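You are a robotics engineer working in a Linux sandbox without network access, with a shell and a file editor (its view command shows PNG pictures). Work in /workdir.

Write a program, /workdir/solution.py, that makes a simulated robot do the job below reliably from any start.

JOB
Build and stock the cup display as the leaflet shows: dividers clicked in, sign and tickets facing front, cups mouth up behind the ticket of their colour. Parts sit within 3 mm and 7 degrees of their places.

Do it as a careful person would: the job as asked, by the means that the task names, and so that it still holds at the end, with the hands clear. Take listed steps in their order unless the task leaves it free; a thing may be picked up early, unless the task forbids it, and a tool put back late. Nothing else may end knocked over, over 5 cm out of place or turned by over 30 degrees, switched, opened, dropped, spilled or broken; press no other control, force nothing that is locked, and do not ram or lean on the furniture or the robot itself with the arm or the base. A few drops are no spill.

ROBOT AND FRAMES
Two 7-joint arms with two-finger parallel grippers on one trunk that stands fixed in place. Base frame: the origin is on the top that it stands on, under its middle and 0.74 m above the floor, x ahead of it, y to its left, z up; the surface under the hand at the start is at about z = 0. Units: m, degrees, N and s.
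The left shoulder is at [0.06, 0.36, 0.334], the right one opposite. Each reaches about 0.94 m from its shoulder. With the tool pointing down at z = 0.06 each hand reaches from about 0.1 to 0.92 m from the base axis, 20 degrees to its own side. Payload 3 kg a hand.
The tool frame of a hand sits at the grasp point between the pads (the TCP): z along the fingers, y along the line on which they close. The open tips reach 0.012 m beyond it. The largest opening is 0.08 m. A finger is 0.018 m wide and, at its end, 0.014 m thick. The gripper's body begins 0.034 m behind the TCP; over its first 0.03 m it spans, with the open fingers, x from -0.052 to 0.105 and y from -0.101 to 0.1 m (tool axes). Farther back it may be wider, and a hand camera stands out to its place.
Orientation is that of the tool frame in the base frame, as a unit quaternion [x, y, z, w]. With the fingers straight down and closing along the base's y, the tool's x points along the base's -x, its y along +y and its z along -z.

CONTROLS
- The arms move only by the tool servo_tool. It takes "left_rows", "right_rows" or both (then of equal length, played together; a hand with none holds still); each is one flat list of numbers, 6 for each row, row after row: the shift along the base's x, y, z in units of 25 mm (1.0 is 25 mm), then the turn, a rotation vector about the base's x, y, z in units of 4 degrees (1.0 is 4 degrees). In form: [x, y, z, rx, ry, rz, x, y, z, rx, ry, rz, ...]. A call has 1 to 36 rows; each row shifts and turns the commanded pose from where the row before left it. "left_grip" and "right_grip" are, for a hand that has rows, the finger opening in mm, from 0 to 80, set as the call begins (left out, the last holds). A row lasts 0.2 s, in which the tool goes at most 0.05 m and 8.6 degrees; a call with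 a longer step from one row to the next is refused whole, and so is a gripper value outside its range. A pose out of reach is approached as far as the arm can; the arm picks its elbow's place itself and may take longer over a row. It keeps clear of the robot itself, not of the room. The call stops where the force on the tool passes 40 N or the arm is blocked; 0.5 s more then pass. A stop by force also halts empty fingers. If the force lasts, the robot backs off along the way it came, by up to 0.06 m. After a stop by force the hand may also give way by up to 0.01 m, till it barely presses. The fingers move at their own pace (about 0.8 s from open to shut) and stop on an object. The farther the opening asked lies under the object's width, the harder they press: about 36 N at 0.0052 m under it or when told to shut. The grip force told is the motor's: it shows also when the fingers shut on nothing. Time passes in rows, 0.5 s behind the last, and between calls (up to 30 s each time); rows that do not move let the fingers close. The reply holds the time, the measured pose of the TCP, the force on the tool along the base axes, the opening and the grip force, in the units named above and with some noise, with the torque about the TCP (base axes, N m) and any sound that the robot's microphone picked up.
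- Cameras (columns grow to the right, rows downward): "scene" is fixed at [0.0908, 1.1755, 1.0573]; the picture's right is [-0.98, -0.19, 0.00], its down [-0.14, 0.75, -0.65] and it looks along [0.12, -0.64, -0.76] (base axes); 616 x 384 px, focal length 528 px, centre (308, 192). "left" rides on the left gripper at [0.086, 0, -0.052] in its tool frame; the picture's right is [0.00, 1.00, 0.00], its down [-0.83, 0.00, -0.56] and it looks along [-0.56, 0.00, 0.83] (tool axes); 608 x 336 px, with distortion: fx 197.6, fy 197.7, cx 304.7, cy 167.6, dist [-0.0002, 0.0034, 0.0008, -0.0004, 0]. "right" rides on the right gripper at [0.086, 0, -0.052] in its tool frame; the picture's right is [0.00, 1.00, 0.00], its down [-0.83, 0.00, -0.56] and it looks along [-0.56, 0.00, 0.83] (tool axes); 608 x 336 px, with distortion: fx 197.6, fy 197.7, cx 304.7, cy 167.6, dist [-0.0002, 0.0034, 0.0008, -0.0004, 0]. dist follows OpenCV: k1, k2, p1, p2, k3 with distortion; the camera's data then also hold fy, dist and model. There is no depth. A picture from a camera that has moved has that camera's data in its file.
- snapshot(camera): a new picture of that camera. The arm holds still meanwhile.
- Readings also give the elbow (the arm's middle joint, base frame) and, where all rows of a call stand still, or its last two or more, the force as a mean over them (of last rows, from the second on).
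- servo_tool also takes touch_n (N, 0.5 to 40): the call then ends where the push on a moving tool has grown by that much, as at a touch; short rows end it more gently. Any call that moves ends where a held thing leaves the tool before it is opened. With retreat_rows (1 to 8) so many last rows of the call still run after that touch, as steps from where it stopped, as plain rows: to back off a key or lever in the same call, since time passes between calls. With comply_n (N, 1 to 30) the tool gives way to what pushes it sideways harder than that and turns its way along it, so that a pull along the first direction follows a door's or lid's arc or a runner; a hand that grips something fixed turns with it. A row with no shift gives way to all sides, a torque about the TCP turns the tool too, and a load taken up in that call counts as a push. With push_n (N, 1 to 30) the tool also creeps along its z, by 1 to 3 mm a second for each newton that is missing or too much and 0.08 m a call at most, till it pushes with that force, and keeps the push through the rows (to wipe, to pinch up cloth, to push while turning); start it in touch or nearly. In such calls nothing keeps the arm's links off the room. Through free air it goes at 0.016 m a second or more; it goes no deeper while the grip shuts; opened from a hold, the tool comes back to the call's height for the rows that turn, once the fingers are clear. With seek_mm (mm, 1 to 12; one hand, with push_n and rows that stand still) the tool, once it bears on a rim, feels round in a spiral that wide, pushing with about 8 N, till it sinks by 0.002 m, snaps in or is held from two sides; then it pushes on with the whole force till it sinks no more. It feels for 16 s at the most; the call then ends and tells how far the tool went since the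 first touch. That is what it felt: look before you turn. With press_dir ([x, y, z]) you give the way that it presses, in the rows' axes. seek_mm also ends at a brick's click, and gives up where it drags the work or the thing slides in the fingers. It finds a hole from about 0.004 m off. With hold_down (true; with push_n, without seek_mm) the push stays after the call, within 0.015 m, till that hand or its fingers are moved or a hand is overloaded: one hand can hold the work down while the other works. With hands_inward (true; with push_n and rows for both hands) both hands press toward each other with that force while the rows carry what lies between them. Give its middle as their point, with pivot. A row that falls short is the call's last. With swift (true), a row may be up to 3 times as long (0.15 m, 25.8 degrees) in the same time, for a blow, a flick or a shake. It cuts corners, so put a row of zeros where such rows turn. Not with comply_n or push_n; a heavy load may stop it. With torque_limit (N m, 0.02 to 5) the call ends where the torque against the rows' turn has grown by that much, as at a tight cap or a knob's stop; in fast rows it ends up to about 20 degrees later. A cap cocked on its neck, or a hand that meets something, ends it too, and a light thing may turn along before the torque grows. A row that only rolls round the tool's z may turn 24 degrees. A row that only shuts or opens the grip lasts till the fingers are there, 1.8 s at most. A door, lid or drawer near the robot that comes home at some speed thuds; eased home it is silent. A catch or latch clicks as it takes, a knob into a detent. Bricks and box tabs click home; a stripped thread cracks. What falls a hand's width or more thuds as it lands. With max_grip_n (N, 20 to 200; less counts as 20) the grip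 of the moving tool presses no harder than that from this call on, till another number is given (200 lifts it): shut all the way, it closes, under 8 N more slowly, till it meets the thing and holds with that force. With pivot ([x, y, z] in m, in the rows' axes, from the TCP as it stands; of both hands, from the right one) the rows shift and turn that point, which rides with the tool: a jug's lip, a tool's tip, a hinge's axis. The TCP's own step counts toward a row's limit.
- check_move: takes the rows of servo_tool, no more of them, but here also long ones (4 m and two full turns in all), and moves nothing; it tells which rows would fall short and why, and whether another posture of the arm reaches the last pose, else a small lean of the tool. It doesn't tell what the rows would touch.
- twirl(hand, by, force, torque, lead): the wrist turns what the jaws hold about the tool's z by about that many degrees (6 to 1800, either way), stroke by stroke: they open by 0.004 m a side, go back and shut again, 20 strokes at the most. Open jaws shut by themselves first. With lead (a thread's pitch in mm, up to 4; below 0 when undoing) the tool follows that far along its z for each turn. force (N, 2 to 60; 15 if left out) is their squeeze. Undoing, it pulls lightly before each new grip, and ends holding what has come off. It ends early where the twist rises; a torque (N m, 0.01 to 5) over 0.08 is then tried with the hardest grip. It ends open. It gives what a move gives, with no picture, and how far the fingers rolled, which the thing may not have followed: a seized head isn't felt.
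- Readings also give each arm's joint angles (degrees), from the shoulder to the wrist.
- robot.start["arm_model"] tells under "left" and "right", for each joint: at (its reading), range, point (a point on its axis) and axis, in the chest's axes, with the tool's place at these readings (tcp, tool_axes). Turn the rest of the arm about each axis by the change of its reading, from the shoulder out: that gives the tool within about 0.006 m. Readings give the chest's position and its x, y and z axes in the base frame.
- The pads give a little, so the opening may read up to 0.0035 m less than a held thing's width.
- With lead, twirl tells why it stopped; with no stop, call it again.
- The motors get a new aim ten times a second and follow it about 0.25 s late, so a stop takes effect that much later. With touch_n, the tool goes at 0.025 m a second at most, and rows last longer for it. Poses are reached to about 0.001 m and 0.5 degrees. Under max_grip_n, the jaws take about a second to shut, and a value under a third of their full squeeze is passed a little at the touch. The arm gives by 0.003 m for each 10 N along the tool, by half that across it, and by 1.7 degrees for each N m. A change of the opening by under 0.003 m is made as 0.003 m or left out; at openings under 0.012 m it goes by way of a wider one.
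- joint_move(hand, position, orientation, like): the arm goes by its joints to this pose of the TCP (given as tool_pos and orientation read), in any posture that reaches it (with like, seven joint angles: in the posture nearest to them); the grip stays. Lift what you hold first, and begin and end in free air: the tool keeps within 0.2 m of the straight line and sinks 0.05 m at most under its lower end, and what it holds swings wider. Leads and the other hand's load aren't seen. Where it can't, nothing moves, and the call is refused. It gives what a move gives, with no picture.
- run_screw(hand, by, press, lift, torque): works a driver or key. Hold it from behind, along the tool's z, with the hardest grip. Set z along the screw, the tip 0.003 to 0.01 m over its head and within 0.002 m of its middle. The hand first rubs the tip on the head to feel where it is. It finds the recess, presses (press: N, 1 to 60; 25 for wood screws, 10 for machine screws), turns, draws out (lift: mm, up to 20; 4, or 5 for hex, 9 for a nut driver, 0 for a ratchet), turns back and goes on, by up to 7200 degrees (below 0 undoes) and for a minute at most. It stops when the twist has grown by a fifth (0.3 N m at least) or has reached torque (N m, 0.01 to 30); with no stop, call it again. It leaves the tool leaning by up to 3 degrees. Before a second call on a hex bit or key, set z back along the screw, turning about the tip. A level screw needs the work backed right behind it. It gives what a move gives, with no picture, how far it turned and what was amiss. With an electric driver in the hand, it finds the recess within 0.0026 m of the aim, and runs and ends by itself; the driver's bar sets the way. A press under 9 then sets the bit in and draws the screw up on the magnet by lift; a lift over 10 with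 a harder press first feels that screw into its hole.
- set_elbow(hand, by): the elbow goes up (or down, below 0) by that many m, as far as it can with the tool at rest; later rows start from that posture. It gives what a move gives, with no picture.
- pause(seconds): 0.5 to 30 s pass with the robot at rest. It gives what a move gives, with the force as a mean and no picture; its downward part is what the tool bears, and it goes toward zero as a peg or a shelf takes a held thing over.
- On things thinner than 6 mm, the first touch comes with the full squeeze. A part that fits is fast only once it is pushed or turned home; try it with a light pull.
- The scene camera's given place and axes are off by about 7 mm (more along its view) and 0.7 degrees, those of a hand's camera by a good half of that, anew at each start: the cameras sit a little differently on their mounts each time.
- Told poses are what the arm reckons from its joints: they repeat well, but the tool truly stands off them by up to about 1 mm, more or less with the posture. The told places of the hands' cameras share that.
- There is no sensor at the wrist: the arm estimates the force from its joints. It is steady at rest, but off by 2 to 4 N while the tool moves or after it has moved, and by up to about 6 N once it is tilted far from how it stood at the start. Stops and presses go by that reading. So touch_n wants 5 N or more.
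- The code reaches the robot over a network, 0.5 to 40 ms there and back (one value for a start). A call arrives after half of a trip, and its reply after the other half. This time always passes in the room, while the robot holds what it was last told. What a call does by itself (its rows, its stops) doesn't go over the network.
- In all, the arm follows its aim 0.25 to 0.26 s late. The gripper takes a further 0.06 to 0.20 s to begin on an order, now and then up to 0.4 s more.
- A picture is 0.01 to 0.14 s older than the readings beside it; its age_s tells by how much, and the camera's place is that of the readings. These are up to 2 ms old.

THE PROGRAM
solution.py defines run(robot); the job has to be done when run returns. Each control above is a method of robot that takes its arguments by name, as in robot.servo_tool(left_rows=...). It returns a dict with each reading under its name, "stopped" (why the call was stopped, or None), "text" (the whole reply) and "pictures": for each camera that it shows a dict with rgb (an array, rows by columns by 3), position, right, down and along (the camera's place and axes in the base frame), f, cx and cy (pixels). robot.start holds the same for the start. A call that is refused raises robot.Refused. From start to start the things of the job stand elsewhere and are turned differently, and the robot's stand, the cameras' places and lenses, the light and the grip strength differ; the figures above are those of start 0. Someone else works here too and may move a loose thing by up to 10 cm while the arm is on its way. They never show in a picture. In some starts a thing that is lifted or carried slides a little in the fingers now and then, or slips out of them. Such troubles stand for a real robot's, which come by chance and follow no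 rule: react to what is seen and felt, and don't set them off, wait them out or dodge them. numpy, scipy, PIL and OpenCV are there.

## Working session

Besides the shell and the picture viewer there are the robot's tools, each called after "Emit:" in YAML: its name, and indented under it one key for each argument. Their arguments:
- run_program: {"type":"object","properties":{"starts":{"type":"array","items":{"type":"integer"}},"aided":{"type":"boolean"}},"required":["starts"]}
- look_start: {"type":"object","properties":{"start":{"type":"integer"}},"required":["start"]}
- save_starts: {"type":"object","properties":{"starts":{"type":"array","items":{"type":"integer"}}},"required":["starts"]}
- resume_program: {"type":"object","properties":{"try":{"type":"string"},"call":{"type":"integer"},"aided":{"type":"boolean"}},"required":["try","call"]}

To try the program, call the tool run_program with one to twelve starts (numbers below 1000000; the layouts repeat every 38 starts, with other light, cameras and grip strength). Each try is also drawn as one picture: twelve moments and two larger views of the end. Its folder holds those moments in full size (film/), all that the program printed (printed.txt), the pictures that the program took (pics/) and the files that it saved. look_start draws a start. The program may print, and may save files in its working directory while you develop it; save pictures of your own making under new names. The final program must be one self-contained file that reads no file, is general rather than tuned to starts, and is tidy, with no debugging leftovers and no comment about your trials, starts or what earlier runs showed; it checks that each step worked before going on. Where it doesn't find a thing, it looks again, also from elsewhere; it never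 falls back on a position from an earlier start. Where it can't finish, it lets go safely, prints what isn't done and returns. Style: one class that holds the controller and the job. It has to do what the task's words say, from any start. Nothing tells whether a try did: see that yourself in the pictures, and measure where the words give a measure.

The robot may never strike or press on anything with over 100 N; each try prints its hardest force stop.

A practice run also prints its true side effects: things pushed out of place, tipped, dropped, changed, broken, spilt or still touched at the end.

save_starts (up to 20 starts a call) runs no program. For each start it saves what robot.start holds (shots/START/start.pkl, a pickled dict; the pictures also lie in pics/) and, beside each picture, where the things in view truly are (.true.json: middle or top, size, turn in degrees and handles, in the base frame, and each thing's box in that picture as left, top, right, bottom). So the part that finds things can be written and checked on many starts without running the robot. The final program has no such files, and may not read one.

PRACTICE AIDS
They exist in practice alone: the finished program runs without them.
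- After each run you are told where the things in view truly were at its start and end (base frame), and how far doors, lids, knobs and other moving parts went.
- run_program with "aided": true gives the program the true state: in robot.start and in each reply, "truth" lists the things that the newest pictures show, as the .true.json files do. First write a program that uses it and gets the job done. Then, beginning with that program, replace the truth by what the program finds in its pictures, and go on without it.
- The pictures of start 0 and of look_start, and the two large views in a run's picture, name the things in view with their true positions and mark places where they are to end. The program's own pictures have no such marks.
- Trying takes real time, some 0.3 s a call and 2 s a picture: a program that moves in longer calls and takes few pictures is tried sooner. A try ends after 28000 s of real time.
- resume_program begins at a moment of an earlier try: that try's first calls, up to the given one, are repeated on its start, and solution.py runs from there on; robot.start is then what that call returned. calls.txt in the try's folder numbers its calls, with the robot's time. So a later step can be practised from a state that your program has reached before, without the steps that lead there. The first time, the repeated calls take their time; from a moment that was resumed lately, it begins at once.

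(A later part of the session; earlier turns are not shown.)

```bash
cd /workdir; cat src/a_geom.py src/b_model.py src/c_grasp.py
```

```text
"""Builds and stocks the paper cup display with two arms and their hand cameras.

Poses are 4 x 4 matrices in the base frame, lengths are in metres. A flat part's own frame has
x along its length, y out of its printed face and z up.
"""
import contextlib
import copy
import functools
import itertools
from types import SimpleNamespace

import cv2
import numpy as np
from scipy import fft, ndimage
from scipy.spatial.transform import Rotation

MM = 0.001
FAR = 0.03
HANDS = ("left", "right")
OTHER = {"left": "right", "right": "left"}


# ---------------------------------------------------------------- poses

def frame(position=(0, 0, 0), rotation=np.eye(3)):
    pose = np.eye(4)
    pose[:3, :3], pose[:3, 3] = rotation, position
    return pose


def shift(x=0.0, y=0.0, z=0.0):
    return frame((x, y, z))


def turn(axis, degrees):
    return frame(rotation=Rotation.from_euler(axis, degrees, degrees=True).as_matrix())


def planar(x, y, yaw, z=0.0):
    return shift(x, y, z) @ turn("z", yaw)


def yaw_of(pose):
    return np.degrees(np.arctan2(pose[1, 0], pose[0, 0]))


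def inverse(pose):
    return frame(-pose[:3, :3].T @ pose[:3, 3], pose[:3, :3].T)


def apply(pose, points):
    return np.asarray(points) @ pose[:3, :3].T + pose[:3, 3]


def step_between(start, end):
    """The shift and the rotation vector (degrees) that lead from one pose to another."""
    spin = Rotation.from_matrix(end[:3, :3] @ start[:3, :3].T).as_rotvec(degrees=True)
    return end[:3, 3] - start[:3, 3], spin


def nudged(pose, change):
    """The pose shifted and turned (radians) along its own axes."""
    return pose @ frame(change[:3], Rotation.from_rotvec(change[3:6]).as_matrix())


def dot(a, b):
    return (a * b).sum(-1)


def cross(a, b):
    return a[..., (1, 2, 0)] * b[..., (2, 0, 1)] - a[..., (2, 0, 1)] * b[..., (1, 2, 0)]


def norm(a):
    return np.sqrt(dot(a, a))


def unit(a):
    return a / np.maximum(norm(a), 1e-12)[..., None]


DOWN = turn("y", 180)
FLIPS = [np.eye(4), *(turn(axis, 180) for axis in "xyz")]


# ---------------------------------------------------------------- the arms

# Modified Denavit-Hartenberg rows (a, d, twist in quarter turns) of the right arm, which the left mirrors.
LINKS = ((0, 0.333, 0), (0, 0, -1), (0, 0.316, 1), (0.0825, 0, 1),
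         (-0.0825, 0.384, -1), (0, 0, 1), (0.088, 0, 1), (0, 0.207, 0))
ARM_BASE = np.array([0.06, -0.36, 0.001])
MIRROR = {"right": np.ones(3), "left": np.array([1.0, -1.0, 1.0])}
HAND_MOUNT = np.radians(225)
READING_SIGN = np.array([1, 1, 1, -1, 1, -1, 1])
READING_ZERO = np.array([0, 0, 0, 0, 0, 180, 45])
JOINT_LOW = np.radians([-164, -99, -164, -174, -164, 1, -164])
JOINT_HIGH = np.radians([164, 99, 164, -6, 164, 213, 164])
JOINT_LEVER = np.array([0.8, 0.8, 0.5, 0.5, 0.25, 0.25, 0.15])
RAISED = np.radians([0, -25, 0, -115, 0, 90, 45])

# Spheres that fill the links: link, centre in its frame, radius.
LINK_SPHERES = np.array([
    (0, 0, -.08, 0, .06), (0, 0, -.03, 0, .06), (0, 0, 0, -.12, .06), (0, 0, 0, -.17, .06),
    (0, 0, -.025, -.07, .06), (1, 0, 0, .03, .06), (1, 0, 0, .08, .06), (1, 0, -.12, 0, .06),
    (1, 0, -.17, 0, .06), (1, 0, -.07, .025, .06), (2, 0, 0, -.06, .05), (2, 0, 0, -.1, .06),
    (2, .08, .06, 0, .055), (2, .08, .02, 0, .055), (2, .04, .03, -.035, .055), (3, 0, 0, .02, .055),
    (3, 0, 0, .06, .055), (3, -.08, .095, 0, .06), (3, -.08, .06, 0, .055), (3, -.04, .035, .03, .055),
    (4, 0, .055, 0, .052), (4, 0, .075, 0, .052), (4, 0, 0, -.22, .06), (4, 0, .05, -.18, .05),
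    (4, 0, .075, -.14, .035), (4, 0, .082, -.11, .033), (4, 0, .087, -.08, .033), (4, 0, .09, -.05, .035),
    (5, 0, 0, 0, .055), (5, .088, .035, 0, .05), (5, .088, -.01, 0, .05), (5, .045, 0, 0, .05),
    (6, 0, 0, .08, .048), (6, .045, .045, .083, .028)])
SPHERE_LINK = LINK_SPHERES[:, 0].astype(int)

# Spheres that fill the gripper's body, its side box and the camera: centre in the tool frame, radius.
BODY_SPHERES = np.array(
    [(0, y, z, .021) for y in np.linspace(-.081, .081, 9) for z in (-.055, -.082)]
    + [(x, y, -.044, .010) for y in np.linspace(-.088, .088, 13) for x in (-.008, .008)]
    + [(-.040, y, z, .014) for y in np.linspace(-.034, .034, 5) for z in (-.049, -.066)]
    + [(x, y, -.045, .006) for x in (-.014, .014) for y in (-.096, .096)]
    + [(-.048, y, -.043, .005) for y in (-.039, .039)]
    + [(.090, y, -.058, .021) for y in (-.004, .004)]
    + [(0, 0, -.09, .033), (.04, 0, -.077, .012), (.06, 0, -.069, .012)])

# Spheres that fill one finger, measured from its pad.
FINGER_SPHERES = np.array(
    [(x, y, .008, .004) for x in (-.005, .005) for y in (.004, .010)]
    + [(x, y, z, r) for x in (-.002, .002) for y, z, r in (
        (.007, .002, .007), (.007, -.004, .007), (.0105, -.014, .008), (.014, -.022, .009), (.018, -.03, .01))])


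def hand_spheres(opening):
    finger = FINGER_SPHERES + (0, opening / 2, 0, 0)
    return np.vstack([BODY_SPHERES, finger, finger * (1, -1, 1, 1)])


LINK_OFFSETS = np.array([turn("x", 90 * twist) @ shift(a, 0, d) for a, d, twist in LINKS])


def link_frames(hand, joints):
    """Axes and origins of the seven links and the tool for each row of joint angles."""
    angles = np.c_[np.atleast_2d(joints), np.full(np.size(joints) // 7, -HAND_MOUNT)].T[..., None]
    cos, sin, mirror = np.cos(angles), np.sin(angles), MIRROR[hand]
    poses = np.repeat(LINK_OFFSETS[:, None], angles.shape[1], 1)
    x, y = LINK_OFFSETS[:, None, :, 0], LINK_OFFSETS[:, None, :, 1]
    poses[..., 0], poses[..., 1] = cos * x + sin * y, cos * y - sin * x
    for link in range(1, 8):
        poses[link] = poses[link - 1] @ poses[link]
    poses = poses.swapaxes(0, 1)
    axes = poses[..., :3, :3] * mirror[:, None]
    axes[:, -1] *= mirror
    return axes, (poses[..., :3, 3] + ARM_BASE) * mirror


def tool_pose(hand, joints):
    axes, origins = link_frames(hand, joints)
    return frame(origins[0, -1], axes[0, -1])


def arm_spheres(hand, joints, on_tool):
    """Centres (posture, sphere, 3) and radii of the links' spheres and of those riding on the tool."""
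    axes, origins = link_frames(hand, joints)
    links = origins[:, SPHERE_LINK] + np.einsum("nkij,kj->nki", axes[:, SPHERE_LINK], LINK_SPHERES[:, 1:4])
    riding = origins[:, -1:] + on_tool[:, :3] @ axes[:, -1].transpose(0, 2, 1)
    return np.concatenate([links, riding], 1), np.r_[LINK_SPHERES[:, 4], on_tool[:, 3]]


def limit_gap(joints):
    return np.minimum(joints - JOINT_LOW, JOINT_HIGH - joints).min(-1)


def postures(hand, pose, count=140):
    """Joint angles that reach the tool pose, solved in closed form for a range of last joint angles."""
    mirror = MIRROR[hand]
    position, axes = pose[:3, 3] * mirror, pose[:3, :3] * mirror[:, None] * mirror
    q7 = np.linspace(JOINT_LOW[6], JOINT_HIGH[6], count)
    roll = (q7 - HAND_MOUNT)[:, None]
    x6, y6 = np.cos(roll) * axes[:, 0] - np.sin(roll) * axes[:, 1], -axes[:, 2]
    y5 = -cross(x6, y6)
    to_shoulder = ARM_BASE + (0, 0, 0.333) - position - 0.207 * y6 + 0.088 * x6
    upper, fore = np.hypot(0.316, 0.0825), np.hypot(0.384, 0.0825)
    along_x, along_y = dot(to_shoulder, x6), dot(to_shoulder, y6)
    with np.errstate(invalid="ignore"):
        q4 = np.arccos((upper ** 2 + fore ** 2 - dot(to_shoulder, to_shoulder)) / (2 * upper * fore))
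        q4 -= np.pi + np.arctan2(0.0825, 0.316) + np.arctan2(0.0825, 0.384)
        c4, s4 = np.cos(q4), np.sin(q4)
        side = np.sign(0.0825 - 0.0825 * c4 - 0.316 * s4)
        spread = np.arccos((0.0825 * s4 - 0.316 * c4 - 0.384) / np.hypot(along_x, along_y))
    found = []
    for wrist, shoulder in itertools.product((1, -1), repeat=2):
        q6 = (np.arctan2(along_x, along_y) + wrist * spread + 0.5) % (2 * np.pi) - 0.5
        c6, s6 = np.cos(q6)[:, None], np.sin(q6)[:, None]
        x5, z5 = c6 * x6 - s6 * y6, s6 * x6 + c6 * y6
        q5 = np.arctan2(-dot(to_shoulder, y5) * side, dot(to_shoulder, x5) * side)
        x4 = np.cos(q5)[:, None] * x5 - np.sin(q5)[:, None] * y5
        x3, z3 = c4[:, None] * x4 - s4[:, None] * z5, s4[:, None] * x4 + c4[:, None] * z5
        q2 = shoulder * np.arccos(np.clip(z3[:, 2], -1, 1))
        q1 = np.arctan2(shoulder * z3[:, 1], shoulder * z3[:, 0])
        z2 = np.stack([-np.sin(q1), np.cos(q1), 0 * q1], 1)
        q3 = np.arctan2(dot(x3, z2), dot(x3, cross(z2, z3)))
        found.append(np.stack([q1, q2, q3, q4, q5, q6, q7], 1))
    found = np.vstack(found)
    return found[limit_gap(found) > 0.02]


def follow(hand, joints, goal, steps=2):
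    """Where each posture ends when its tool goes straight to the goal, and whether it gets there."""
    joints = np.array(joints, ndmin=2)
    sign = MIRROR[hand][1]
    for left in [*range(steps, 0, -1), 1, 1]:
        axes, origins = link_frames(hand, joints)
        spin = cross(axes[:, -1].swapaxes(1, 2), goal[:3, :3].T).sum(1) / 2
        error = np.hstack([goal[:3, 3] - origins[:, -1], 0.3 * spin])
        pivots = sign * axes[:, :7, :, 2]
        jacobian = np.concatenate([cross(pivots, origins[:, -1:] - origins[:, :7]), 0.3 * pivots], 2)
        damped = jacobian.transpose(0, 2, 1) @ jacobian + 1e-4 * np.eye(6)
        joints = joints + (jacobian @ np.linalg.solve(damped, error[..., None] / left))[..., 0]
    return joints, norm(error) < 0.5 * MM


# ---------------------------------------------------------------- distances

def solid(pose, half, rounding=0.0):
    """A box whose upright edges may be rounded, as one row of numbers that ends with its bounds."""
    extent = np.abs(pose[:3, :3]) @ half
    return np.r_[inverse(pose)[:3].ravel(), half, rounding, pose[:3, 3] - extent, pose[:3, 3] + extent]


def post(x, y, bottom, top, radius):
    return solid(shift(x, y, (bottom + top) / 2), (radius, radius, (top - bottom) / 2), radius)


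def solid_gaps(centres, radii, solids):
    """The gap between each sphere and the nearest solid, up to FAR."""
    solids, flat = np.asarray(solids), centres.reshape(-1, 3)
    sizes = np.broadcast_to(radii, centres.shape[:-1]).ravel()
    near = np.ones((len(flat), len(solids)), bool)
    for axis in range(3):
        along = flat[:, axis, None]
        near &= (along + (sizes + FAR)[:, None] > solids[:, 16 + axis])
        near &= (along - (sizes + FAR)[:, None] < solids[:, 19 + axis])
    sphere, which = np.nonzero(near)
    rows = solids[which]
    to_local, rounding = rows[:, :12].reshape(-1, 3, 4), rows[:, 15]
    local = np.einsum("nij,nj->ni", to_local[..., :3], flat[sphere]) + to_local[..., 3]
    x, y, z = (np.abs(local) - rows[:, 12:15]).T
    x, y = x + rounding, y + rounding
    level = np.hypot(np.maximum(x, 0), np.maximum(y, 0)) + np.minimum(np.maximum(x, y), 0) - rounding
    distance = np.hypot(np.maximum(level, 0), np.maximum(z, 0)) + np.minimum(np.maximum(level, z), 0)
    gaps = np.full(len(flat), FAR)
    np.minimum.at(gaps, sphere, distance - sizes[sphere])
    return gaps.reshape(centres.shape[:-1])


def sphere_gaps(centres, radii, others, other_radii):
    """The least gap between two sets of spheres, for each posture."""
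    centres, others = centres.astype(np.float32), others.astype(np.float32)
    squares = dot(centres, centres)[..., None] + dot(others, others)[..., None, :]
    squares -= 2 * centres @ np.swapaxes(others, -1, -2)
    gaps = np.sqrt(np.maximum(squares, 0)) - (radii[:, None] + other_radii).astype(np.float32)
    return gaps.min((-1, -2), initial=FAR)


# ---------------------------------------------------------------- the room and the kit

TABLE = solid(shift(0.4, 0, -0.5), (2, 2, 0.5))
WALLS = [solid(shift(1.33, 0, 0), (0.5, 2, 2)), solid(shift(-0.95, 0, 0), (0.5, 2, 2)),
         solid(shift(0, 1.5, 0), (2, 0.45, 2)), solid(shift(0, -1.5, 0), (2, 0.45, 2))]
BENCH = (0.05, -0.6), (0.66, 0.9)
NOT_YET_SEEN = [solid(shift(0.4, 0, 0), (2, 2, 0.16)), solid(shift(1.08, 0, 0), (0.5, 2, 0.28))]
LOW_THINGS = solid(shift(0.4, 0, 0), (2, 2, 0.055))
# The arms' feet and the mast between them, with the berth that the arms keep from them.
ROBOT_SOLIDS = np.array(
    [post(0.06, y, -0.1, 0.16, 0.104) for y in (-0.36, 0.36)]
    + [solid(shift(-0.03, y, 0), (0.09, 0.12, 0.145), 0.03) for y in (-0.36, 0.36)]
    + [post(0, 0, -0.1, 0.07, 0.053), solid(shift(-0.016, 0, 0.087), (0.099, 0.032, 0.023)),
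       solid(shift(0, 0, 0.1) @ turn("y", -12.5) @ shift(z=0.5), (0.03, 0.03, 0.5), 0.03)])
ARM_MARGIN = 0.015
TRAVEL_MARGIN = 0.015

SIZE = {"divider": np.array([140, 4, 46]) * MM, "stop": np.array([52, 5, 50]) * MM,
        "ticket": np.array([52, 5, 36]) * MM, "sign": np.array([220, 4, 150]) * MM,
        "cup": np.array([58, 58, 60]) * MM}
SEAT, SLOT_DEPTH = 6 * MM, 13 * MM
LANES = {"red": 70 * MM, "yellow": 0.0, "green": -70 * MM}
DIVIDER_ROWS = np.array([-105, -35, 35, 105]) * MM
SLOT_ROW = {"ticket": -98 * MM, "stop": -76 * MM, "sign": 81 * MM}
CUP_ROWS = (-35 * MM, 35 * MM)
KIT = {"divider": 4, "stop": 3, "ticket": 3, "cup": 6, "sign": 1}
RACK_SLOTS = {kind: [shift(x * MM, y * MM, 5 * MM + SIZE[kind][2] / 2) for x in (-68, 0, 68)]
              for kind, y in (("ticket", 24), ("stop", -24))}
LIFT = {"divider": 0.07, "stop": 0.06, "ticket": 0.06, "cup": 0.08, "sign": 0.08}
REST_HEIGHT = {"divider": 4 * MM, "stop": 2.5 * MM, "ticket": 2.5 * MM}
USUAL_TILT = {"divider": 6, "stop": 18, "ticket": 18, "cup": 35, "sign": 4}
BACK_OFF = 0.07
ENTRY_PITCH = {"divider": 6.5, "stop": 6.5, "ticket": 6.5, "sign": 4.5}
ENTRY_INSET, RIM_TOUCH = 3.5 * MM, 4 * MM
PROBES = np.array([0, 1.2, -1.2, 2.4, -2.4, 0.6, -0.6, 1.8, -1.8, 3.4, -3.4]) * MM
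WAGS = np.array([0, 1.4, -1.4, 2.4, -2.4]) * MM
TOLERANCE = {"cup": 1.9 * MM, "ticket": 5 * MM, "sign": 2.6 * MM}
ATTEMPTS = 6

# What each kind of thing fills, as boxes in its own frame: centre, half size and rounding in mm.
SHAPES = {
    "divider": [((0, 0, 0), (70, 2, 23), 0), ((0, 0, -17), (70, 6, 6), 0)],
    "stop": [((0, 0, 0), (26, 2.5, 25), 0)],
    "ticket": [((0, 0, 0), (26, 2.5, 18), 0)],
    "sign": [((0, 0, 0), (110, 2, 75), 0)],
    "cup": [((0, 0, 0), (29, 29, 30), 29)],
    "tray": [((0, 0, 3), (75, 123, 3), 0), ((-88.5, 0, 10), (18.5, 123, 10), 0),
             ((81.5, 0, 10), (11.5, 123, 10), 0)],
    "rack": [((0, 0, 9), (104, 42, 9), 0)],
    "holder": [((0, 0, 9), (121, 25, 9), 0)],
}


def thing(kind, pose, colour=None, stand=None):
    return SimpleNamespace(kind=kind, pose=pose, colour=colour, place=None, stand=stand, home=pose)


def places_in(tray):
    """Where the leaflet puts each part, in the order of its steps."""
    spots = [("divider", None, 0, y, 0) for y in DIVIDER_ROWS]
    spots += [("stop", None, SLOT_ROW["stop"], y, 90) for y in LANES.values()]
    spots += [("ticket", colour, SLOT_ROW["ticket"], y, 90) for colour, y in LANES.items()]
    spots += [("cup", colour, x, y, 0) for x in CUP_ROWS for colour, y in LANES.items()]
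    spots += [("sign", None, SLOT_ROW["sign"], 0, 90)]
    return [SimpleNamespace(kind=kind, colour=colour, lane=y, slotted=kind != "cup", item=None,
                            pose=tray @ planar(x, y, yaw, SEAT + SIZE[kind][2] / 2))
            for kind, colour, x, y, yaw in spots]


def pitched(kind, side, along, across, sink, pitch, wag=0.0):
    """A part's pose in the frame of its place, one lower corner leading and `sink` below the slot's lip."""
    corner = SIZE[kind] / 2 * (side, 0, -1)
    return (frame(corner + (side * along, across, SLOT_DEPTH)) @ turn("y", side * pitch)
            @ shift(z=-sink) @ turn("z", np.degrees(wag / SIZE[kind][0])) @ frame(-corner))


def slot_offsets(kind, side, pose):
    """The `along`, `across` and `sink` of a pitched pose."""
    corner = SIZE[kind] / 2 * (side, 0, -1)
    offset = apply(pose, corner) - corner
    sink = (SLOT_DEPTH - offset[2]) / pose[2, 2]
    crossing = offset + sink * pose[:3, 2]
    return side * crossing[0], crossing[1], sink


def solids_of(item):
    return [solid(item.pose @ frame(np.array(centre) * MM), np.array(half) * MM, rounding * MM)
            for centre, half, rounding in SHAPES[item.kind]]


def leaflet_solid(foot):
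    return solid(foot @ turn("x", 28) @ shift(0, -0.08, 0.155), (0.22, 0.085, 0.16))


def part_spheres(kind, pose):
    """Spheres that fill a part."""
    if kind == "rack":
        grid = [(x, y, 0.012) for x in np.linspace(-0.095, 0.095, 15) for y in (-0.033, 0.033)]
        return np.c_[apply(pose, grid), np.full(len(grid), 0.011)]
    if kind == "cup":
        return np.c_[apply(pose, [(0, 0, -0.006), (0, 0, 0.012)]), (0.03, 0.032)]
    length, _, height = SIZE[kind] / 2 - 5 * MM
    xs, zs = (np.linspace(-half, half, int(half / 0.011) + 2) for half in (length, height))
    grid = [(x, 0, z) for x in xs for z in zs]
    return np.c_[apply(pose, grid), np.full(len(grid), 7 * MM)]


CAMERA = shift(0.086, 0, -0.052) @ turn("y", -34.2) @ turn("z", 90)


# ---------------------------------------------------------------- grasps

def grasp(pose, width, spare, cost, sides=(1, -1), drop=0.0, release=8 * MM, force=200):
    """A tool pose in the part's frame. Either of `sides` may lead into a slot, to be let go `drop` above its seat."""
    return SimpleNamespace(pose=pose, width=width, opening=width + spare, release=width + release,
                           wide=min(width + 30 * MM, 0.078), cost=cost, sides=sides, drop=drop, force=force)


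def usable(kind, holds):
    """The grasps in which the gripper's body keeps off the part, cheapest first."""
    body = solids_of(thing(kind, np.eye(4)))
    return sorted((hold for hold in holds
                   if solid_gaps(apply(hold.pose, BODY_SPHERES[:, :3]), BODY_SPHERES[:, 3], body).min() > 4 * MM),
                  key=lambda hold: hold.cost)


@functools.cache
def grasps_from_above(kind):
    """Grasps of an upright part. Long parts are taken near one end, so that they do not pivot on their leading corner."""
    length, thickness, height = SIZE[kind]
    found = []
    if kind == "cup":
        for lean, heading, depth, flip in itertools.product((0, 15, -15, 30, -30), range(15, 360, 30), (7, 0), (0, 180)):
            wall = turn("z", heading) @ shift(0, 27 * MM, height / 2 - 1 * MM) @ turn("x", -8) @ shift(z=-depth * MM)
            pose = wall @ turn("y", lean) @ turn("z", flip) @ DOWN
            found.append(grasp(pose, 3 * MM, 12 * MM, abs(lean) / 25 + 0.8 * (depth < 7), release=10 * MM, force=20))
        return usable(kind, found)
    depths = {"divider": (9, 2), "stop": (7,), "ticket": (5,), "sign": (15,)}[kind]
    offsets = {"divider": (25, 15, 40), "sign": (70, 55)}.get(kind, (0, 12))
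    for lean, offset, side, depth, spare, flip in itertools.product(
            (0, 12, -12, 24, -24, 36, -36), offsets, (1, -1), depths, (16, 9), (0, 180)):
        if offset or side > 0:
            pose = shift(side * offset * MM, 0, height / 2 - depth * MM) @ turn("y", lean) @ turn("z", flip)
            cost = abs(lean) / 40 + 0.6 * offsets.index(offset) + 0.8 * (depth < depths[0]) + 0.5 * (spare < 16)
            found.append(grasp(pose @ DOWN, thickness, spare * MM, cost, (side,) if offsets[0] else (1, -1)))
    if kind in ("stop", "ticket"):
        for lean, offset, above, spare, flip in itertools.product(
                (0, 10, -10, 15, -15, 20, -20, 25, -25, 30, -30, 35, -35), (0, 4, -4), (-1, 2.5), (12, 2), (90, -90)):
            pose = shift(0, offset * MM, height / 2 + above * MM) @ turn("x", lean) @ turn("z", flip)
            cost = 0.4 + abs(lean) / 40 + abs(offset) / 8 + 0.5 * (above > 0) + 0.2 * (spare < 12)
            found.append(grasp(pose @ DOWN, length, spare * MM, cost, drop=6 * MM, release=3 * MM, force=30))
    return usable(kind, found)


def grasps_when_fallen(item):
    """Grasps of a flat part that lies on its face, by two edges. One that leans lets the part swing."""
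    length, thickness, height = SIZE[item.kind]
    ground = inverse(item.pose) @ planar(*item.pose[:2, 3], yaw_of(item.pose), item.pose[2, 3] - REST_HEIGHT[item.kind])
    ways = [(height, shift(x=offset * MM), abs(offset) / 20) for offset in (0, 15, -15, 30, -30, 42, -42)
            if abs(offset) * MM < length / 2 - 9 * MM]
    ways += [(length, shift(y=offset * MM) @ turn("z", 90), abs(offset) / 20) for offset in (0, 9, -9) if length < 0.07]
    found = []
    for (width, spot, cost), lean, spare, flip in itertools.product(ways, (0, 10, -10), (14, 7), (0, 180)):
        tips = 12.5 * MM * np.cos(np.radians(lean)) + 9 * MM * np.sin(np.radians(abs(lean)))
        pose = ground @ spot @ shift(z=tips) @ turn("y", lean) @ turn("z", flip) @ DOWN
        found.append(grasp(pose, width, spare * MM, cost + 3 * bool(lean) + (spare < 14)))
    return usable(item.kind, found)


def fingertip_on(end, hold):
    """The tool pose, turned as in the grasp, at which one shut finger rests on the middle of a divider's top."""
    axes = (end @ hold.pose)[:3, :3]
    tip = (np.clip(-0.05 * axes[2, 0], -9 * MM, 9 * MM), 7 * MM, 12 * MM)
    return frame(apply(end, SIZE["divider"] / 2 * UP) - axes @ tip, axes)


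def alike(kind, pose):
    """The poses in which a part looks the same."""
    return [pose @ turn("z", angle) for angle in range(0, 360, 30)] if kind == "cup" else [pose]


def upright(item):
    return item.pose[2, 2] > 0.7


def hands_apart(first, second):
    """Whether one hand can come to its grasp and the other can leave its own without their touching."""
    def swept(hold, opening, backs):
        spheres = hand_spheres(opening)
        spheres[:len(BODY_SPHERES), 3] += 5 * MM
        return (np.vstack([apply(hold.pose @ shift(z=-back), spheres[:, :3]) for back in backs]),
                np.tile(spheres[:, 3], len(backs)))

    backs = (0, 0.015, 0.035)
    return min(sphere_gaps(*swept(first, first.width, (0,)), *swept(second, second.wide, backs)),
               sphere_gaps(*swept(first, first.opening, backs), *swept(second, second.width, (0,)))) > 5 * MM


def meeting_poses(giver, first, second):
    """Poses of a part in the air at which both tools point down and toward each other."""
    giving, taking = first.pose[:3, 2], second.pose[:3, 2]
    toward = (0, -1 if giver == "left" else 1, 0)
    facing = Rotation.align_vectors([toward, (0, 0, -1)], [unit(giving - taking), unit(giving + taking + 1e-3)])[0]
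    for swing, heading in itertools.product((20, -10, 50), (0, 30, -30)):
        yield planar(0.38, 0, heading, 0.36) @ turn("y", -swing) @ frame(rotation=facing.as_matrix())
```

```bash
cd /workdir; cat src/d_sight.py
```

```text
# ---------------------------------------------------------------- pictures

def view_of(hand, picture, tool, mount, opening, riding):
    """A hand camera's picture in logarithms, with a mask of what the spheres riding on the tool leave free."""
    image = np.log(cv2.GaussianBlur(np.asarray(picture["rgb"], np.float32), (0, 0), 0.7) + 10)
    view = SimpleNamespace(hand=hand, tool=tool, pose=tool @ mount, image=image, opening=opening,
                           dist=picture.get("dist", np.zeros(5)),
                           focal=np.array([picture["f"], picture.get("fy", picture["f"])]),
                           centre=np.array([picture["cx"], picture["cy"]]))
    view.free = np.pad(np.ones(np.array(image.shape[:2]) - 6, np.uint8), 3)
    centres = apply(inverse(mount), riding[:, :3])
    for (column, row), depth, radius in zip(pixels_of(view, centres), centres[:, 2], riding[:, 3]):
        if depth > 0.03 and column > -500:
            cv2.circle(view.free, (round(column), round(row)), round(view.focal[0] * (radius + 4 * MM) / depth), 0, -1)
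    return view


def pixels_of(view, points):
    """Where points in the camera's own frame show in its picture; far outside it if they do not."""
    x, y, z = np.moveaxis(points, -1, 0)
    x, y = x / np.maximum(z, 1e-3), y / np.maximum(z, 1e-3)
    k1, k2, p1, p2, k3 = view.dist
    square = x * x + y * y
    radial = 1 + square * (k1 + square * (k2 + square * k3))
    bent = np.stack([x * radial + 2 * p1 * x * y + p2 * (square + 2 * x * x),
                     y * radial + 2 * p2 * x * y + p1 * (square + 2 * y * y)], -1)
    return np.where(((z > 0.01) & (square < 4))[..., None], view.centre + view.focal * bent, -1000)


def project(view, points):
    return pixels_of(view, apply(inverse(view.pose), points))


def sampled(image, pixels):
    grid = np.asarray(pixels, np.float32)
    values = cv2.remap(image, grid.reshape(len(grid), -1, 2), None, cv2.INTER_LINEAR)
    return values.reshape(grid.shape[:-1] + image.shape[2:])


# ---------------------------------------------------------------- how things look

# Mixtures of the logarithms of red, green and blue, in units of a contrast that is just plain to see.
LIGHT = np.array([0.5, 0.4, 0.1]) / 0.04
WARM = np.array([1.0, 0.0, -1.0]) / 0.06
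PAPER = np.array([0.3, 1.0, -0.3]) / 0.05
CLEAR = np.array([-1.0, 0.7, 0.3]) / 0.01
TINTS = {"red": np.array([10.0, -10.0, 0.0]), "yellow": np.array([3.0, 7.0, -10.0]), "green": np.array([-20.0, 20.0, 0.0])}
# The logarithms of red and of blue over green.
HUES = {"red": (1.1, -0.05), "yellow": (0.3, -1.15), "green": (-0.7, -0.4), None: (0.0, 0.0), "wood": (0.4, -0.5)}
X, Y, UP = np.eye(3)
# The parts of a row that describes one sample of an edge.
POINT, TANGENT, TOWARD, FACING, ALSO_FACING, TINT = (slice(first, first + 3) for first in range(0, 18, 3))


def edge(start, end, toward, tint, facing=UP, also_facing=None):
    """Samples of a line (mm) across which `tint` rises in the direction `toward`, to a camera on the side `facing`."""
    start, end = np.array(start, float), np.array(end, float)
    count = max(int(min(norm(end - start) / 2, 1.6 * norm(end - start) ** 0.5)), 1)
    points = start + (np.arange(count)[:, None] + 0.5) / count * (end - start)
    rest = np.r_[unit(end - start), toward, facing, facing if also_facing is None else also_facing, tint]
    return np.c_[points * MM, np.tile(rest, (count, 1))]


def outline(corners, tint):
    """Samples round a flat face within which `tint` is higher."""
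    normal = unit(cross(corners[1] - corners[0], corners[2] - corners[1]))
    return np.vstack([edge(start, end, cross(normal, unit(end - start)), tint, normal)
                      for start, end in zip(corners, np.roll(corners, -1, 0))])


def rectangle(x, y, z, half_x, half_y):
    return np.array([(x + a * half_x, y + b * half_y, z) for a, b in ((-1, -1), (1, -1), (1, 1), (-1, 1))], float)


def circle(radius, z):
    angles = np.linspace(0, 2 * np.pi, 48, endpoint=False)
    return np.c_[radius * np.cos(angles), radius * np.sin(angles), np.full(len(angles), z)]


def silhouette(profile, half, tint, above=-np.inf):
    """Samples of the edges of a plate with a convex (x, z) profile, each to be seen where just one of its faces is."""
    starts = np.insert(np.array(profile, float), 1, 0, 1)
    ends, lines = np.roll(starts, -1, 0), []
    normals = unit(cross(Y, ends - starts))
    for (start, end, normal, before), side in itertools.product(zip(starts, ends, normals, np.roll(normals, 1, 0)), (1, -1)):
        lines.append(edge(start - half * Y, start + half * Y, -normal - before, tint, side * normal, -side * before))
        lines += [edge(start + half * face, end + half * face, -normal - face, tint, side * normal, -side * face)
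                  for face in (Y, -Y)]
    lines = np.vstack(lines)
    return lines[lines[:, 2] > above * MM]


def ridge(start, end, z):
    """Samples along both sides of the bright top face of a thin upright plate."""
    return np.vstack([edge((start, 2.2 * side, z), (end, 2.2 * side, z), -side * Y, LIGHT) for side in (1, -1)])


def pad_edges(opening):
    """The edges of the dark finger pads, in the tool frame."""
    inner = opening / 2 / MM
    return np.vstack([line for side in (1, -1) for line in (
        edge((9, side * (inner + 9.05), -4), (9, side * (inner + 9.05), 8), side * Y, LIGHT / 4, X),
        edge((9, side * (inner + 1), 9.6), (9, side * (inner + 8), 9.6), UP, LIGHT / 4, X))])


def moved(edges, pose):
    turned = edges[:, 3:15].reshape(-1, 3) @ pose[:3, :3].T
    return np.c_[apply(pose, edges[:, POINT]), turned.reshape(-1, 12), edges[:, TINT]]


DIVIDER_PROFILE = [(-70, -23), (70, -23), (70, 7), (68.8, 13.1), (65.3, 18.3), (60.1, 21.8), (54, 23),
                   (-62, 23), (-67.5, 20.5), (-70, 15)]


def guise_of(item):
    """The name under which `looks` knows a thing as it is now."""
    name = f"{item.colour} ticket" if item.kind == "ticket" else item.kind
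    return name if upright(item) else f"lying {name}"


def block(half, bottom, top):
    return [(-half, bottom), (half, bottom), (half, top), (-half, top)]


@functools.cache
def looks(guise):
    """How a thing rests on the table, the level edges by which it is sought and those by which it is measured."""
    def known(rest, sought, edges=None, yaws=(0, 180), variants=(np.eye(4), turn("z", 180)), merit=0.6):
        return SimpleNamespace(rest=rest, sought=moved(sought, rest), edges=sought if edges is None else edges,
                               yaws=np.arange(*yaws, 0.2 / np.abs(sought[:, :2]).max()), variants=variants, merit=merit)

    if guise == "tray":
        slots = [rectangle(SLOT_ROW[card] / MM, lane / MM, 18.3, 2.3, 25.8)
                 for card in ("stop", "ticket") for lane in LANES.values()]
        slots.append(rectangle(SLOT_ROW["sign"] / MM, 0, 18.3, 2, 110.2))
        return known(np.eye(4), np.vstack([outline(slot, -LIGHT / 2) for slot in slots]), yaws=(-60, 60), variants=[np.eye(4)])
    if guise == "leaflet":
        corners = np.array([(-212, -30, 10), (-212, 0, 6), (212, 0, 6), (212, -30, 10)])
        foot = np.vstack([edge(start, end, cross(unit(end - start), UP), PAPER) for start, end in zip(corners, corners[1:])])
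        return known(np.eye(4), foot, yaws=(60, 120), variants=[np.eye(4)], merit=0.5)
    if guise == "cup":
        rim = np.vstack([outline(circle(29.6, 29.5), LIGHT), outline(circle(25.7, 29.5), -LIGHT)])
        return known(shift(z=0.03), rim, yaws=(0, 1), variants=[np.eye(4)], merit=0.5)
    if guise == "lying divider":
        face = np.array([(x, 6 if z < 0 else 2, z) for x, z in DIVIDER_PROFILE[::-1]])
        grooves = [edge((-68, 6 * side, -16), (68, 6 * side, -16), -UP, LIGHT, side * Y) for side in (1, -1)]
        foot = silhouette(block(70, -23, -16), 6, LIGHT)
        edges = np.vstack([*grooves, silhouette(DIVIDER_PROFILE, 2, LIGHT, -15), foot[foot[:, 2] < -16.5 * MM]])
        return known(shift(z=4 * MM) @ turn("x", 96), np.vstack([outline(face, LIGHT), grooves[0]]), edges, (0, 360))
    if guise == "divider":
        blade, top = silhouette(DIVIDER_PROFILE, 2, 3 * WARM, -15), ridge(-62, 56, 23)
        foot = silhouette(block(70, -23, -16), 6, 3 * WARM)
        return known(shift(z=0.023), top, np.vstack([top, blade[np.abs(blade[:, 3]) < 1], foot[foot[:, 4] != 0]]),
                     variants=[turn("z", flip) @ shift(x=along * MM) for flip in (0, 180) for along in (-7, 0, 7)])
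    if guise == "sign":
        band = outline(np.array([(110, 2, 2), (-110, 2, 2), (-110, 2, 75), (110, 2, 75)]), TINTS["red"])
        top = outline(rectangle(0, 0, 75, 110, 2.2), LIGHT)
        return known(shift(z=0.08), top, np.vstack([top, band]))
    if guise == "rack":
        return known(np.eye(4), outline(rectangle(0, 0, 12, 104, 42), WARM / 2), silhouette(block(104, 0, 18), 42, WARM), merit=0.5)
    colour, _, kind = guise.removeprefix("lying ").rpartition(" ")
    length, thickness, height = SIZE[kind] / MM / 2
    profile = block(length, -height, height)
    if not guise.startswith("lying"):
        return known(shift(z=height * MM), silhouette(profile, thickness, TINTS.get(colour, -2 * WARM), 14 - height))
    tint = TINTS.get(colour, CLEAR)
    return known(shift(z=thickness * MM) @ turn("x", 90), outline(np.array([(x, thickness, z) for x, z in profile[::-1]]), tint),
                 silhouette(profile, thickness, tint), variants=[np.eye(4)])


# ---------------------------------------------------------------- finding and fitting

def slopes(views, grid, height, tint):
    """The views' mean direction in which a tint rises on a level plane, as complex numbers no longer than one."""
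    total, weights = np.zeros(grid[0].shape), 1e-3
    for view in views:
        points = apply(inverse(view.pose), np.dstack([*grid, np.full_like(grid[0], height)])).astype(np.float32)
        pixels = pixels_of(view, points)
        level = sampled(view.image @ np.float32(tint), pixels)
        slope = (cv2.Sobel(level, -1, 0, 1) + 1j * cv2.Sobel(level, -1, 1, 0)) / 8
        weight = sampled(view.free, pixels) * (view.pose[2, 3] - height) ** 2 / dot(points, points) ** 2 / 10
        total, weights = total + weight * slope / np.hypot(np.abs(slope), 1), weights + weight
    return total / np.maximum(weights, 0.5)


def candidates(views, edges, low, high, yaws, count):
    """The likeliest planar poses of some level edges between two corners, each with its score."""
    cell = 2 * MM
    rim = int(np.abs(edges[:, :2]).max() * 1.2 / cell) + 2
    shape = [fft.next_fast_len(int((b - a) / cell) + 2 * rim + 1) for a, b in zip(low, high)]
    grid = np.array(low, np.float32)[:, None, None] + (np.indices(shape, np.float32) - rim) * cell
    edges = edges[np.abs(edges[:, 5]) < 0.2]
    layers, layer_of = np.unique(np.c_[np.round(edges[:, 2] / cell) * cell, np.abs(edges[:, TINT])], axis=0, return_inverse=True)
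    layers = [edges[layer_of.ravel() == index] for index in range(len(layers))]
    spectra = [fft.fft2(slopes(views, grid, layer[:, 2].mean(), layer[0, TINT]).astype(np.complex64)) for layer in layers]
    best, best_yaw = np.zeros(shape), np.zeros(shape)
    for yaw in yaws:
        product = 0
        for layer, spectrum in zip(layers, spectra):
            turned, stamp = moved(layer, turn("z", yaw)), np.zeros(shape, np.complex64)
            rising = unit(turned[:, 6:8]) @ (1, 1j) * np.sign(layer[:, TINT] @ layer[0, TINT])
            np.add.at(stamp, tuple(np.round(turned[:, :2] / cell).astype(int).T), rising)
            product = product + spectrum * fft.fft2(stamp).conj()
        score = fft.ifft2(product).real / len(edges)
        best_yaw[score > best], best = yaw, np.maximum(best, score)
    inside = (grid[0] >= low[0]) & (grid[0] <= high[0]) & (grid[1] >= low[1]) & (grid[1] <= high[1])
    peaks = np.argwhere(inside & (best > 0) & (best == ndimage.maximum_filter(best * inside, 9)))
    peaks = sorted(map(tuple, peaks), key=lambda peak: -best[peak])[:count]
    return [(best[peak], planar(grid[0][peak], grid[1][peak], best_yaw[peak])) for peak in peaks]


def match(view, edges, pose, reach, masked=True):
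    """The edge samples in sight and, for each, the pixel within `reach` metres at which the picture shows it."""
    placed = moved(edges, pose)
    sight = view.pose[:3, 3] - placed[:, POINT]
    pixels = project(view, placed[:, POINT])
    ahead = project(view, placed[:, POINT] + 1e-4 * placed[:, TANGENT]) - pixels
    inward = project(view, placed[:, POINT] + 1e-4 * placed[:, TOWARD]) - pixels
    seen = np.minimum(dot(placed[:, FACING], sight), dot(placed[:, ALSO_FACING], sight)) > 0
    seen &= (sampled(view.free | (not masked), pixels) > 0) & (norm(ahead) > 3e-5 * view.focal[0] / norm(sight))
    if not seen.any():
        return None
    pixels, ahead, edges, sight = pixels[seen], unit(ahead[seen]), edges[seen], sight[seen]
    normals = ahead[:, ::-1] * (1, -1)
    normals *= np.sign(dot(normals, inward[seen]))[:, None]
    spread = np.clip(reach * view.focal[0] / norm(sight), 1.2, 12)[:, None]
    steps = np.arange(-np.ceil(spread.max()) - 1.5, np.ceil(spread.max()) + 1.6, 0.5)
    lines = pixels[:, None] + steps[:, None] * normals[:, None]
    profile = dot(sum(sampled(view.image, lines + aside * ahead[:, None]) for aside in (-1.2, 0, 1.2)) / 3, edges[:, None, TINT])
    slope, steps = (profile[:, 3:] - profile[:, :-3]) / 1.5, (steps[3:] + steps[:-3]) / 2
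    before, peak, after, steps = slope[:, :-2], slope[:, 1:-1], slope[:, 2:], steps[1:-1]
    merit = np.where((peak >= before) & (peak > after) & (np.abs(steps) <= spread + 0.3),
                     np.sqrt(np.maximum(peak, 0)) * np.exp(-(steps / spread) ** 2 / 2), 0)
    best = np.arange(len(merit)), merit.argmax(1)
    offset = steps[best[1]] + 0.25 * (before - after)[best] / np.minimum((before + after - 2 * peak)[best], -1e-6)
    strength = np.where(merit[best] > 0, np.maximum(peak[best], 0), 0)
    offset = np.where(strength > 0, offset, 0)
    return SimpleNamespace(view=view, points=edges[:, POINT], pixels=pixels + offset[:, None] * normals, normals=normals,
                           weight=strength ** 2 / (strength ** 2 + 0.5), offset=offset, seen=seen)


def misfit(found, pose):
    """How far (pixels) the matched samples lie off, and how that changes as the thing or the camera is nudged."""
    view = found.view
    relative = inverse(view.pose) @ pose
    points = apply(relative, found.points)
    pull = np.c_[found.normals, -dot(found.normals, points[:, :2]) / points[:, 2]] * view.focal[0] / points[:, 2:]
    own = pull @ relative[:3, :3]
    return (dot(found.pixels - pixels_of(view, points), found.normals),
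            np.c_[own, cross(found.points, own)], -np.c_[pull, cross(points, pull)])


def robust_step(rows, errors, weights, stiffness, start, noise):
    """The change that best removes the errors, heedless of outliers, against springs that are stretched by `start`."""
    change = np.zeros(rows.shape[1])
    for scale in (4, 2, 1, 1, 1):
        trust = weights / (1 + ((errors - rows @ change) / (scale * noise)) ** 2) ** 2
        change = np.linalg.solve(rows.T * trust @ rows + np.diag(stiffness), rows.T * trust @ errors - stiffness * start)
    return change


def sliding(pose):
    """The nudges with which a thing slides and turns on a level top."""
    x, y, z = pose[:3, :3]
    return np.array([np.r_[x, 0, 0, 0], np.r_[y, 0, 0, 0], np.r_[0, 0, 0, z * 10]]).T


def freedom_of(guise, pose):
    """The nudges that a thing at rest allows: a cup need not turn, and the sign may lean in its holder."""
    if guise == "cup":
        return sliding(pose)[:, :2]
    return np.c_[sliding(pose), (0, 0, 0, 8, 0, 0)] if guise == "sign" else sliding(pose)


def fitted(views, edges, pose, freedom=None, reaches=(3, 2, 1.5), leeway=5 * MM):
    """The pose near the given one at which the edges fit the views best."""
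    freedom = sliding(pose) if freedom is None else freedom
    total = np.zeros(freedom.shape[1])
    for reach in reaches:
        matches = [found for view in views if (found := match(view, edges, pose, reach * MM))]
        if matches:
            errors, rows, _ = (np.concatenate(part) for part in zip(*(misfit(found, pose) for found in matches)))
            weights = np.concatenate([found.weight for found in matches])
            change = robust_step(rows @ freedom, errors, weights, np.full(len(total), leeway ** -2), total, 0.8)
            pose, total = nudged(pose, freedom @ change), total + change
    return pose


def support(views, edges, pose):
    """The share of the edges in sight that the views bear out, and how much evidence that is."""
    matches = [found for view in views if (found := match(view, edges, pose, 1.5 * MM))]
    nearness = [norm(found.view.pose[:3, 3] - pose[:3, 3]) ** -4 for found in matches]
    shown = sum(near * (found.weight * (np.abs(found.offset) < 1.3)).sum() for near, found in zip(nearness, matches))
    return shown / max(sum(near * len(found.weight) for near, found in zip(nearness, matches)), 1e-9), shown


def align_by_pads(views):
    """Corrects one camera's views roughly, by the finger pads, which stay put in the mean of its pictures."""
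    mean, edges = copy.copy(views[0]), pad_edges(views[0].opening)
    mean.image, mean.free, mean.pose = sum(view.image for view in views) / len(views), mean.free | 1, CAMERA
    fits = [fitted([mean], edges, frame(CAMERA[:3, :3] @ offset * MM), np.eye(6)[:, :3], (4, 3, 1.5))
            for offset in itertools.product((0, -5, 5), (0, -5, 5), (0, -7, 7, -14, 14))]
    tool = max(fits, key=lambda fit: support([mean], edges, fit)[0])
    for view in views:
        view.pose = view.tool @ inverse(tool) @ CAMERA


def calibrated(views, tray):
    """How each camera sits on its hand, from the pads and the tray together, and the tray's pose."""
    mounts = {hand: next((inverse(view.tool) @ view.pose for view in views if view.hand == hand), CAMERA)
              for hand in HANDS}
    stiffness, total = np.r_[np.full(3, 0.05), np.tile(np.repeat((6 * MM, 0.006), 3), 2)] ** -2, np.zeros(15)
    for reach in (5, 4, 3, 2, 2, 1.5):
        blocks = [np.zeros((0, 17))]
        for view in views:
            targets = [(match(view, pad_edges(view.opening), view.tool, 1.5 * MM, masked=False), view.tool,
                        4 / sum(other.hand == view.hand for other in views), 0)]
            if norm(view.pose[:2, 3] - tray[:2, 3]) < 0.3:
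                targets.append((match(view, looks("tray").edges, tray, reach * MM), tray, 0.1, 1))
            for found, pose, weight, free in targets:
                if found:
                    errors, own, camera = misfit(found, pose)
                    blocks.append(np.c_[errors, weight * found.weight, free * own @ sliding(pose),
                                        camera * (view.hand == "left"), camera * (view.hand == "right")])
        table = np.vstack(blocks)
        change = robust_step(table[:, 2:], table[:, 0], table[:, 1], stiffness, total, 0.5 * reach)
        total, tray = total + change, nudged(tray, sliding(tray) @ change[:3])
        mounts = {hand: nudged(mounts[hand], part) for hand, part in zip(HANDS, change[3:].reshape(2, 6))}
        for view in views:
            view.pose = view.tool @ mounts[view.hand]
    return mounts, tray


def measured(views, guise, pose, reaches=(3, 2, 1.5)):
    """The pose near the given one that fits a thing best, with its support."""
    pose = fitted(views, looks(guise).edges, pose, freedom_of(guise, pose), reaches)
    share, evidence = support(views, looks(guise).edges, pose)
    return SimpleNamespace(pose=pose, share=share, evidence=evidence)


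def sightings(views, guise, low, high, count, ground=0.0, merit=None):
    """The fits, best first, of the things of one guise that the views show between two corners of a level top."""
    model, found, up = looks(guise), [], shift(z=ground)
    merit = merit or model.merit
    for score, pose in candidates(views, moved(model.sought, up), low, high, model.yaws, count):
        if score > merit - 0.25:
            fit = max((measured(views, guise, up @ pose @ model.rest @ variant, (4, 3, 2, 1.5)) for variant in model.variants),
                      key=lambda fit: fit.evidence)
            fit.merit = (score + fit.share) / 2
            found.append(fit)
    return sorted((fit for fit in found if fit.merit > merit), key=lambda fit: -fit.merit)


def fallen_sightings(views, name, spot, radius):
    """The fits, best first, of a part that has come to rest near a spot, on the table or the tray, level or askew."""
    kind, found = name.split()[-1], []
    guises = [name, f"lying {name}"] if kind in REST_HEIGHT else [name]
    tilts = [np.eye(4), *(turn(axis, sign * USUAL_TILT[kind]) for axis in "xy" for sign in (1, -1))]
    for guise, ground in itertools.product(guises, (0, SEAT, SEAT + SLOT_DEPTH)):
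        edges = looks(guise).edges
        for level in sightings(views, guise, spot - radius, spot + radius, 5, ground, 0.3):
            found.append(SimpleNamespace(pose=level.pose, merit=level.share))
            for tilt in tilts:
                pose = fitted(views, edges, level.pose @ tilt, np.diag([1, 1, 1, 25, 25, 25]), (6, 4, 3, 2, 1.5))
                found.append(SimpleNamespace(pose=pose, merit=support(views, edges, pose)[0] - 0.06))
    return sorted(found, key=lambda fit: -fit.merit)


def hues_at(views, points, normals):
    """The logarithms of red and of blue over green, against the table's grey, wherever the views show the points."""
    found = [np.zeros((0, 2))]
    for view in views:
        pixels = project(view, points)
        seen = (dot(unit(view.pose[:3, 3] - points), normals) > 0.25) & (sampled(view.free, pixels) > 0)
        colours = sampled(view.image, pixels)[seen] - np.median(view.image[::8, ::8], (0, 1))
        found.append(colours[:, ::2] - colours[:, 1:2])
    return np.vstack(found)


def colour_of(views, pose):
    """The colour that a cup's wall mostly shows, if any."""
    points = np.vstack([circle(27, 20), circle(25.5, 10)]) * MM
    hues = hues_at(views, apply(pose, points), (unit(points * (1, 1, 0)) - 0.14 * UP) @ pose[:3, :3].T)
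    nearest = norm(hues[:, None] - np.array(list(HUES.values()))).argmin(1)
    votes = np.bincount(nearest, minlength=len(HUES))[:len(LANES)]
    return list(HUES)[votes.argmax()] if votes.max() > 0.25 * len(hues) else None


def label_out(views, pose):
    """Of the poses in which a ticket has the same outline, the one that puts its white label where the views show it."""
    label = np.array([(x, 2.5, z) for x in range(-20, 2, 3) for z in (-3, 1, 5, 9)]) * MM

    def whiteness(pose):
        return np.sign(0.45 - norm(hues_at(views, apply(pose, label), pose[:3, 1]))).sum()

    return max((pose @ flip for flip in FLIPS if (pose @ flip)[2, 2] > -0.7), key=lambda pose: whiteness(pose) + pose[2, 2])


def columns_over(views, low, high):
    """The x, y and height of what looks brown or red from wherever it is seen, between two corners of the table."""
    axes = [np.arange(a, b, 0.02) for a, b in zip(low, high)] + [np.arange(0.01, 0.2, 0.015)]
    points = np.stack(np.meshgrid(*axes, indexing="ij"), -1).reshape(-1, len(axes[2]), 3)
    hits, misses = 0, 0
    for view in views:
        warmth = view.image[..., 0] - view.image[..., 1]
        warm = cv2.dilate(np.uint8(warmth - np.median(warmth) > 0.2), np.ones((13, 13), np.uint8))
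        pixels = project(view, points)
        seen = sampled(view.free, pixels) * (norm(points - view.pose[:3, 3]) < 0.5)
        hits, misses = hits + seen * sampled(warm, pixels), misses + seen * sampled(1 - warm, pixels)
    filled = (hits > 1) & (misses == 0)
    return np.c_[points[:, 0, :2], (filled * points[..., 2]).max(1)][filled[:, 0]]


def looking_at(x, y, azimuth=0, lean=12, distance=0.38):
    """The tool pose from which the hand's camera looks down at a spot on the table."""
    return planar(x, y, azimuth) @ turn("y", -lean) @ shift(z=distance) @ turn("y", 34) @ DOWN @ frame(-CAMERA[:3, 3])
```

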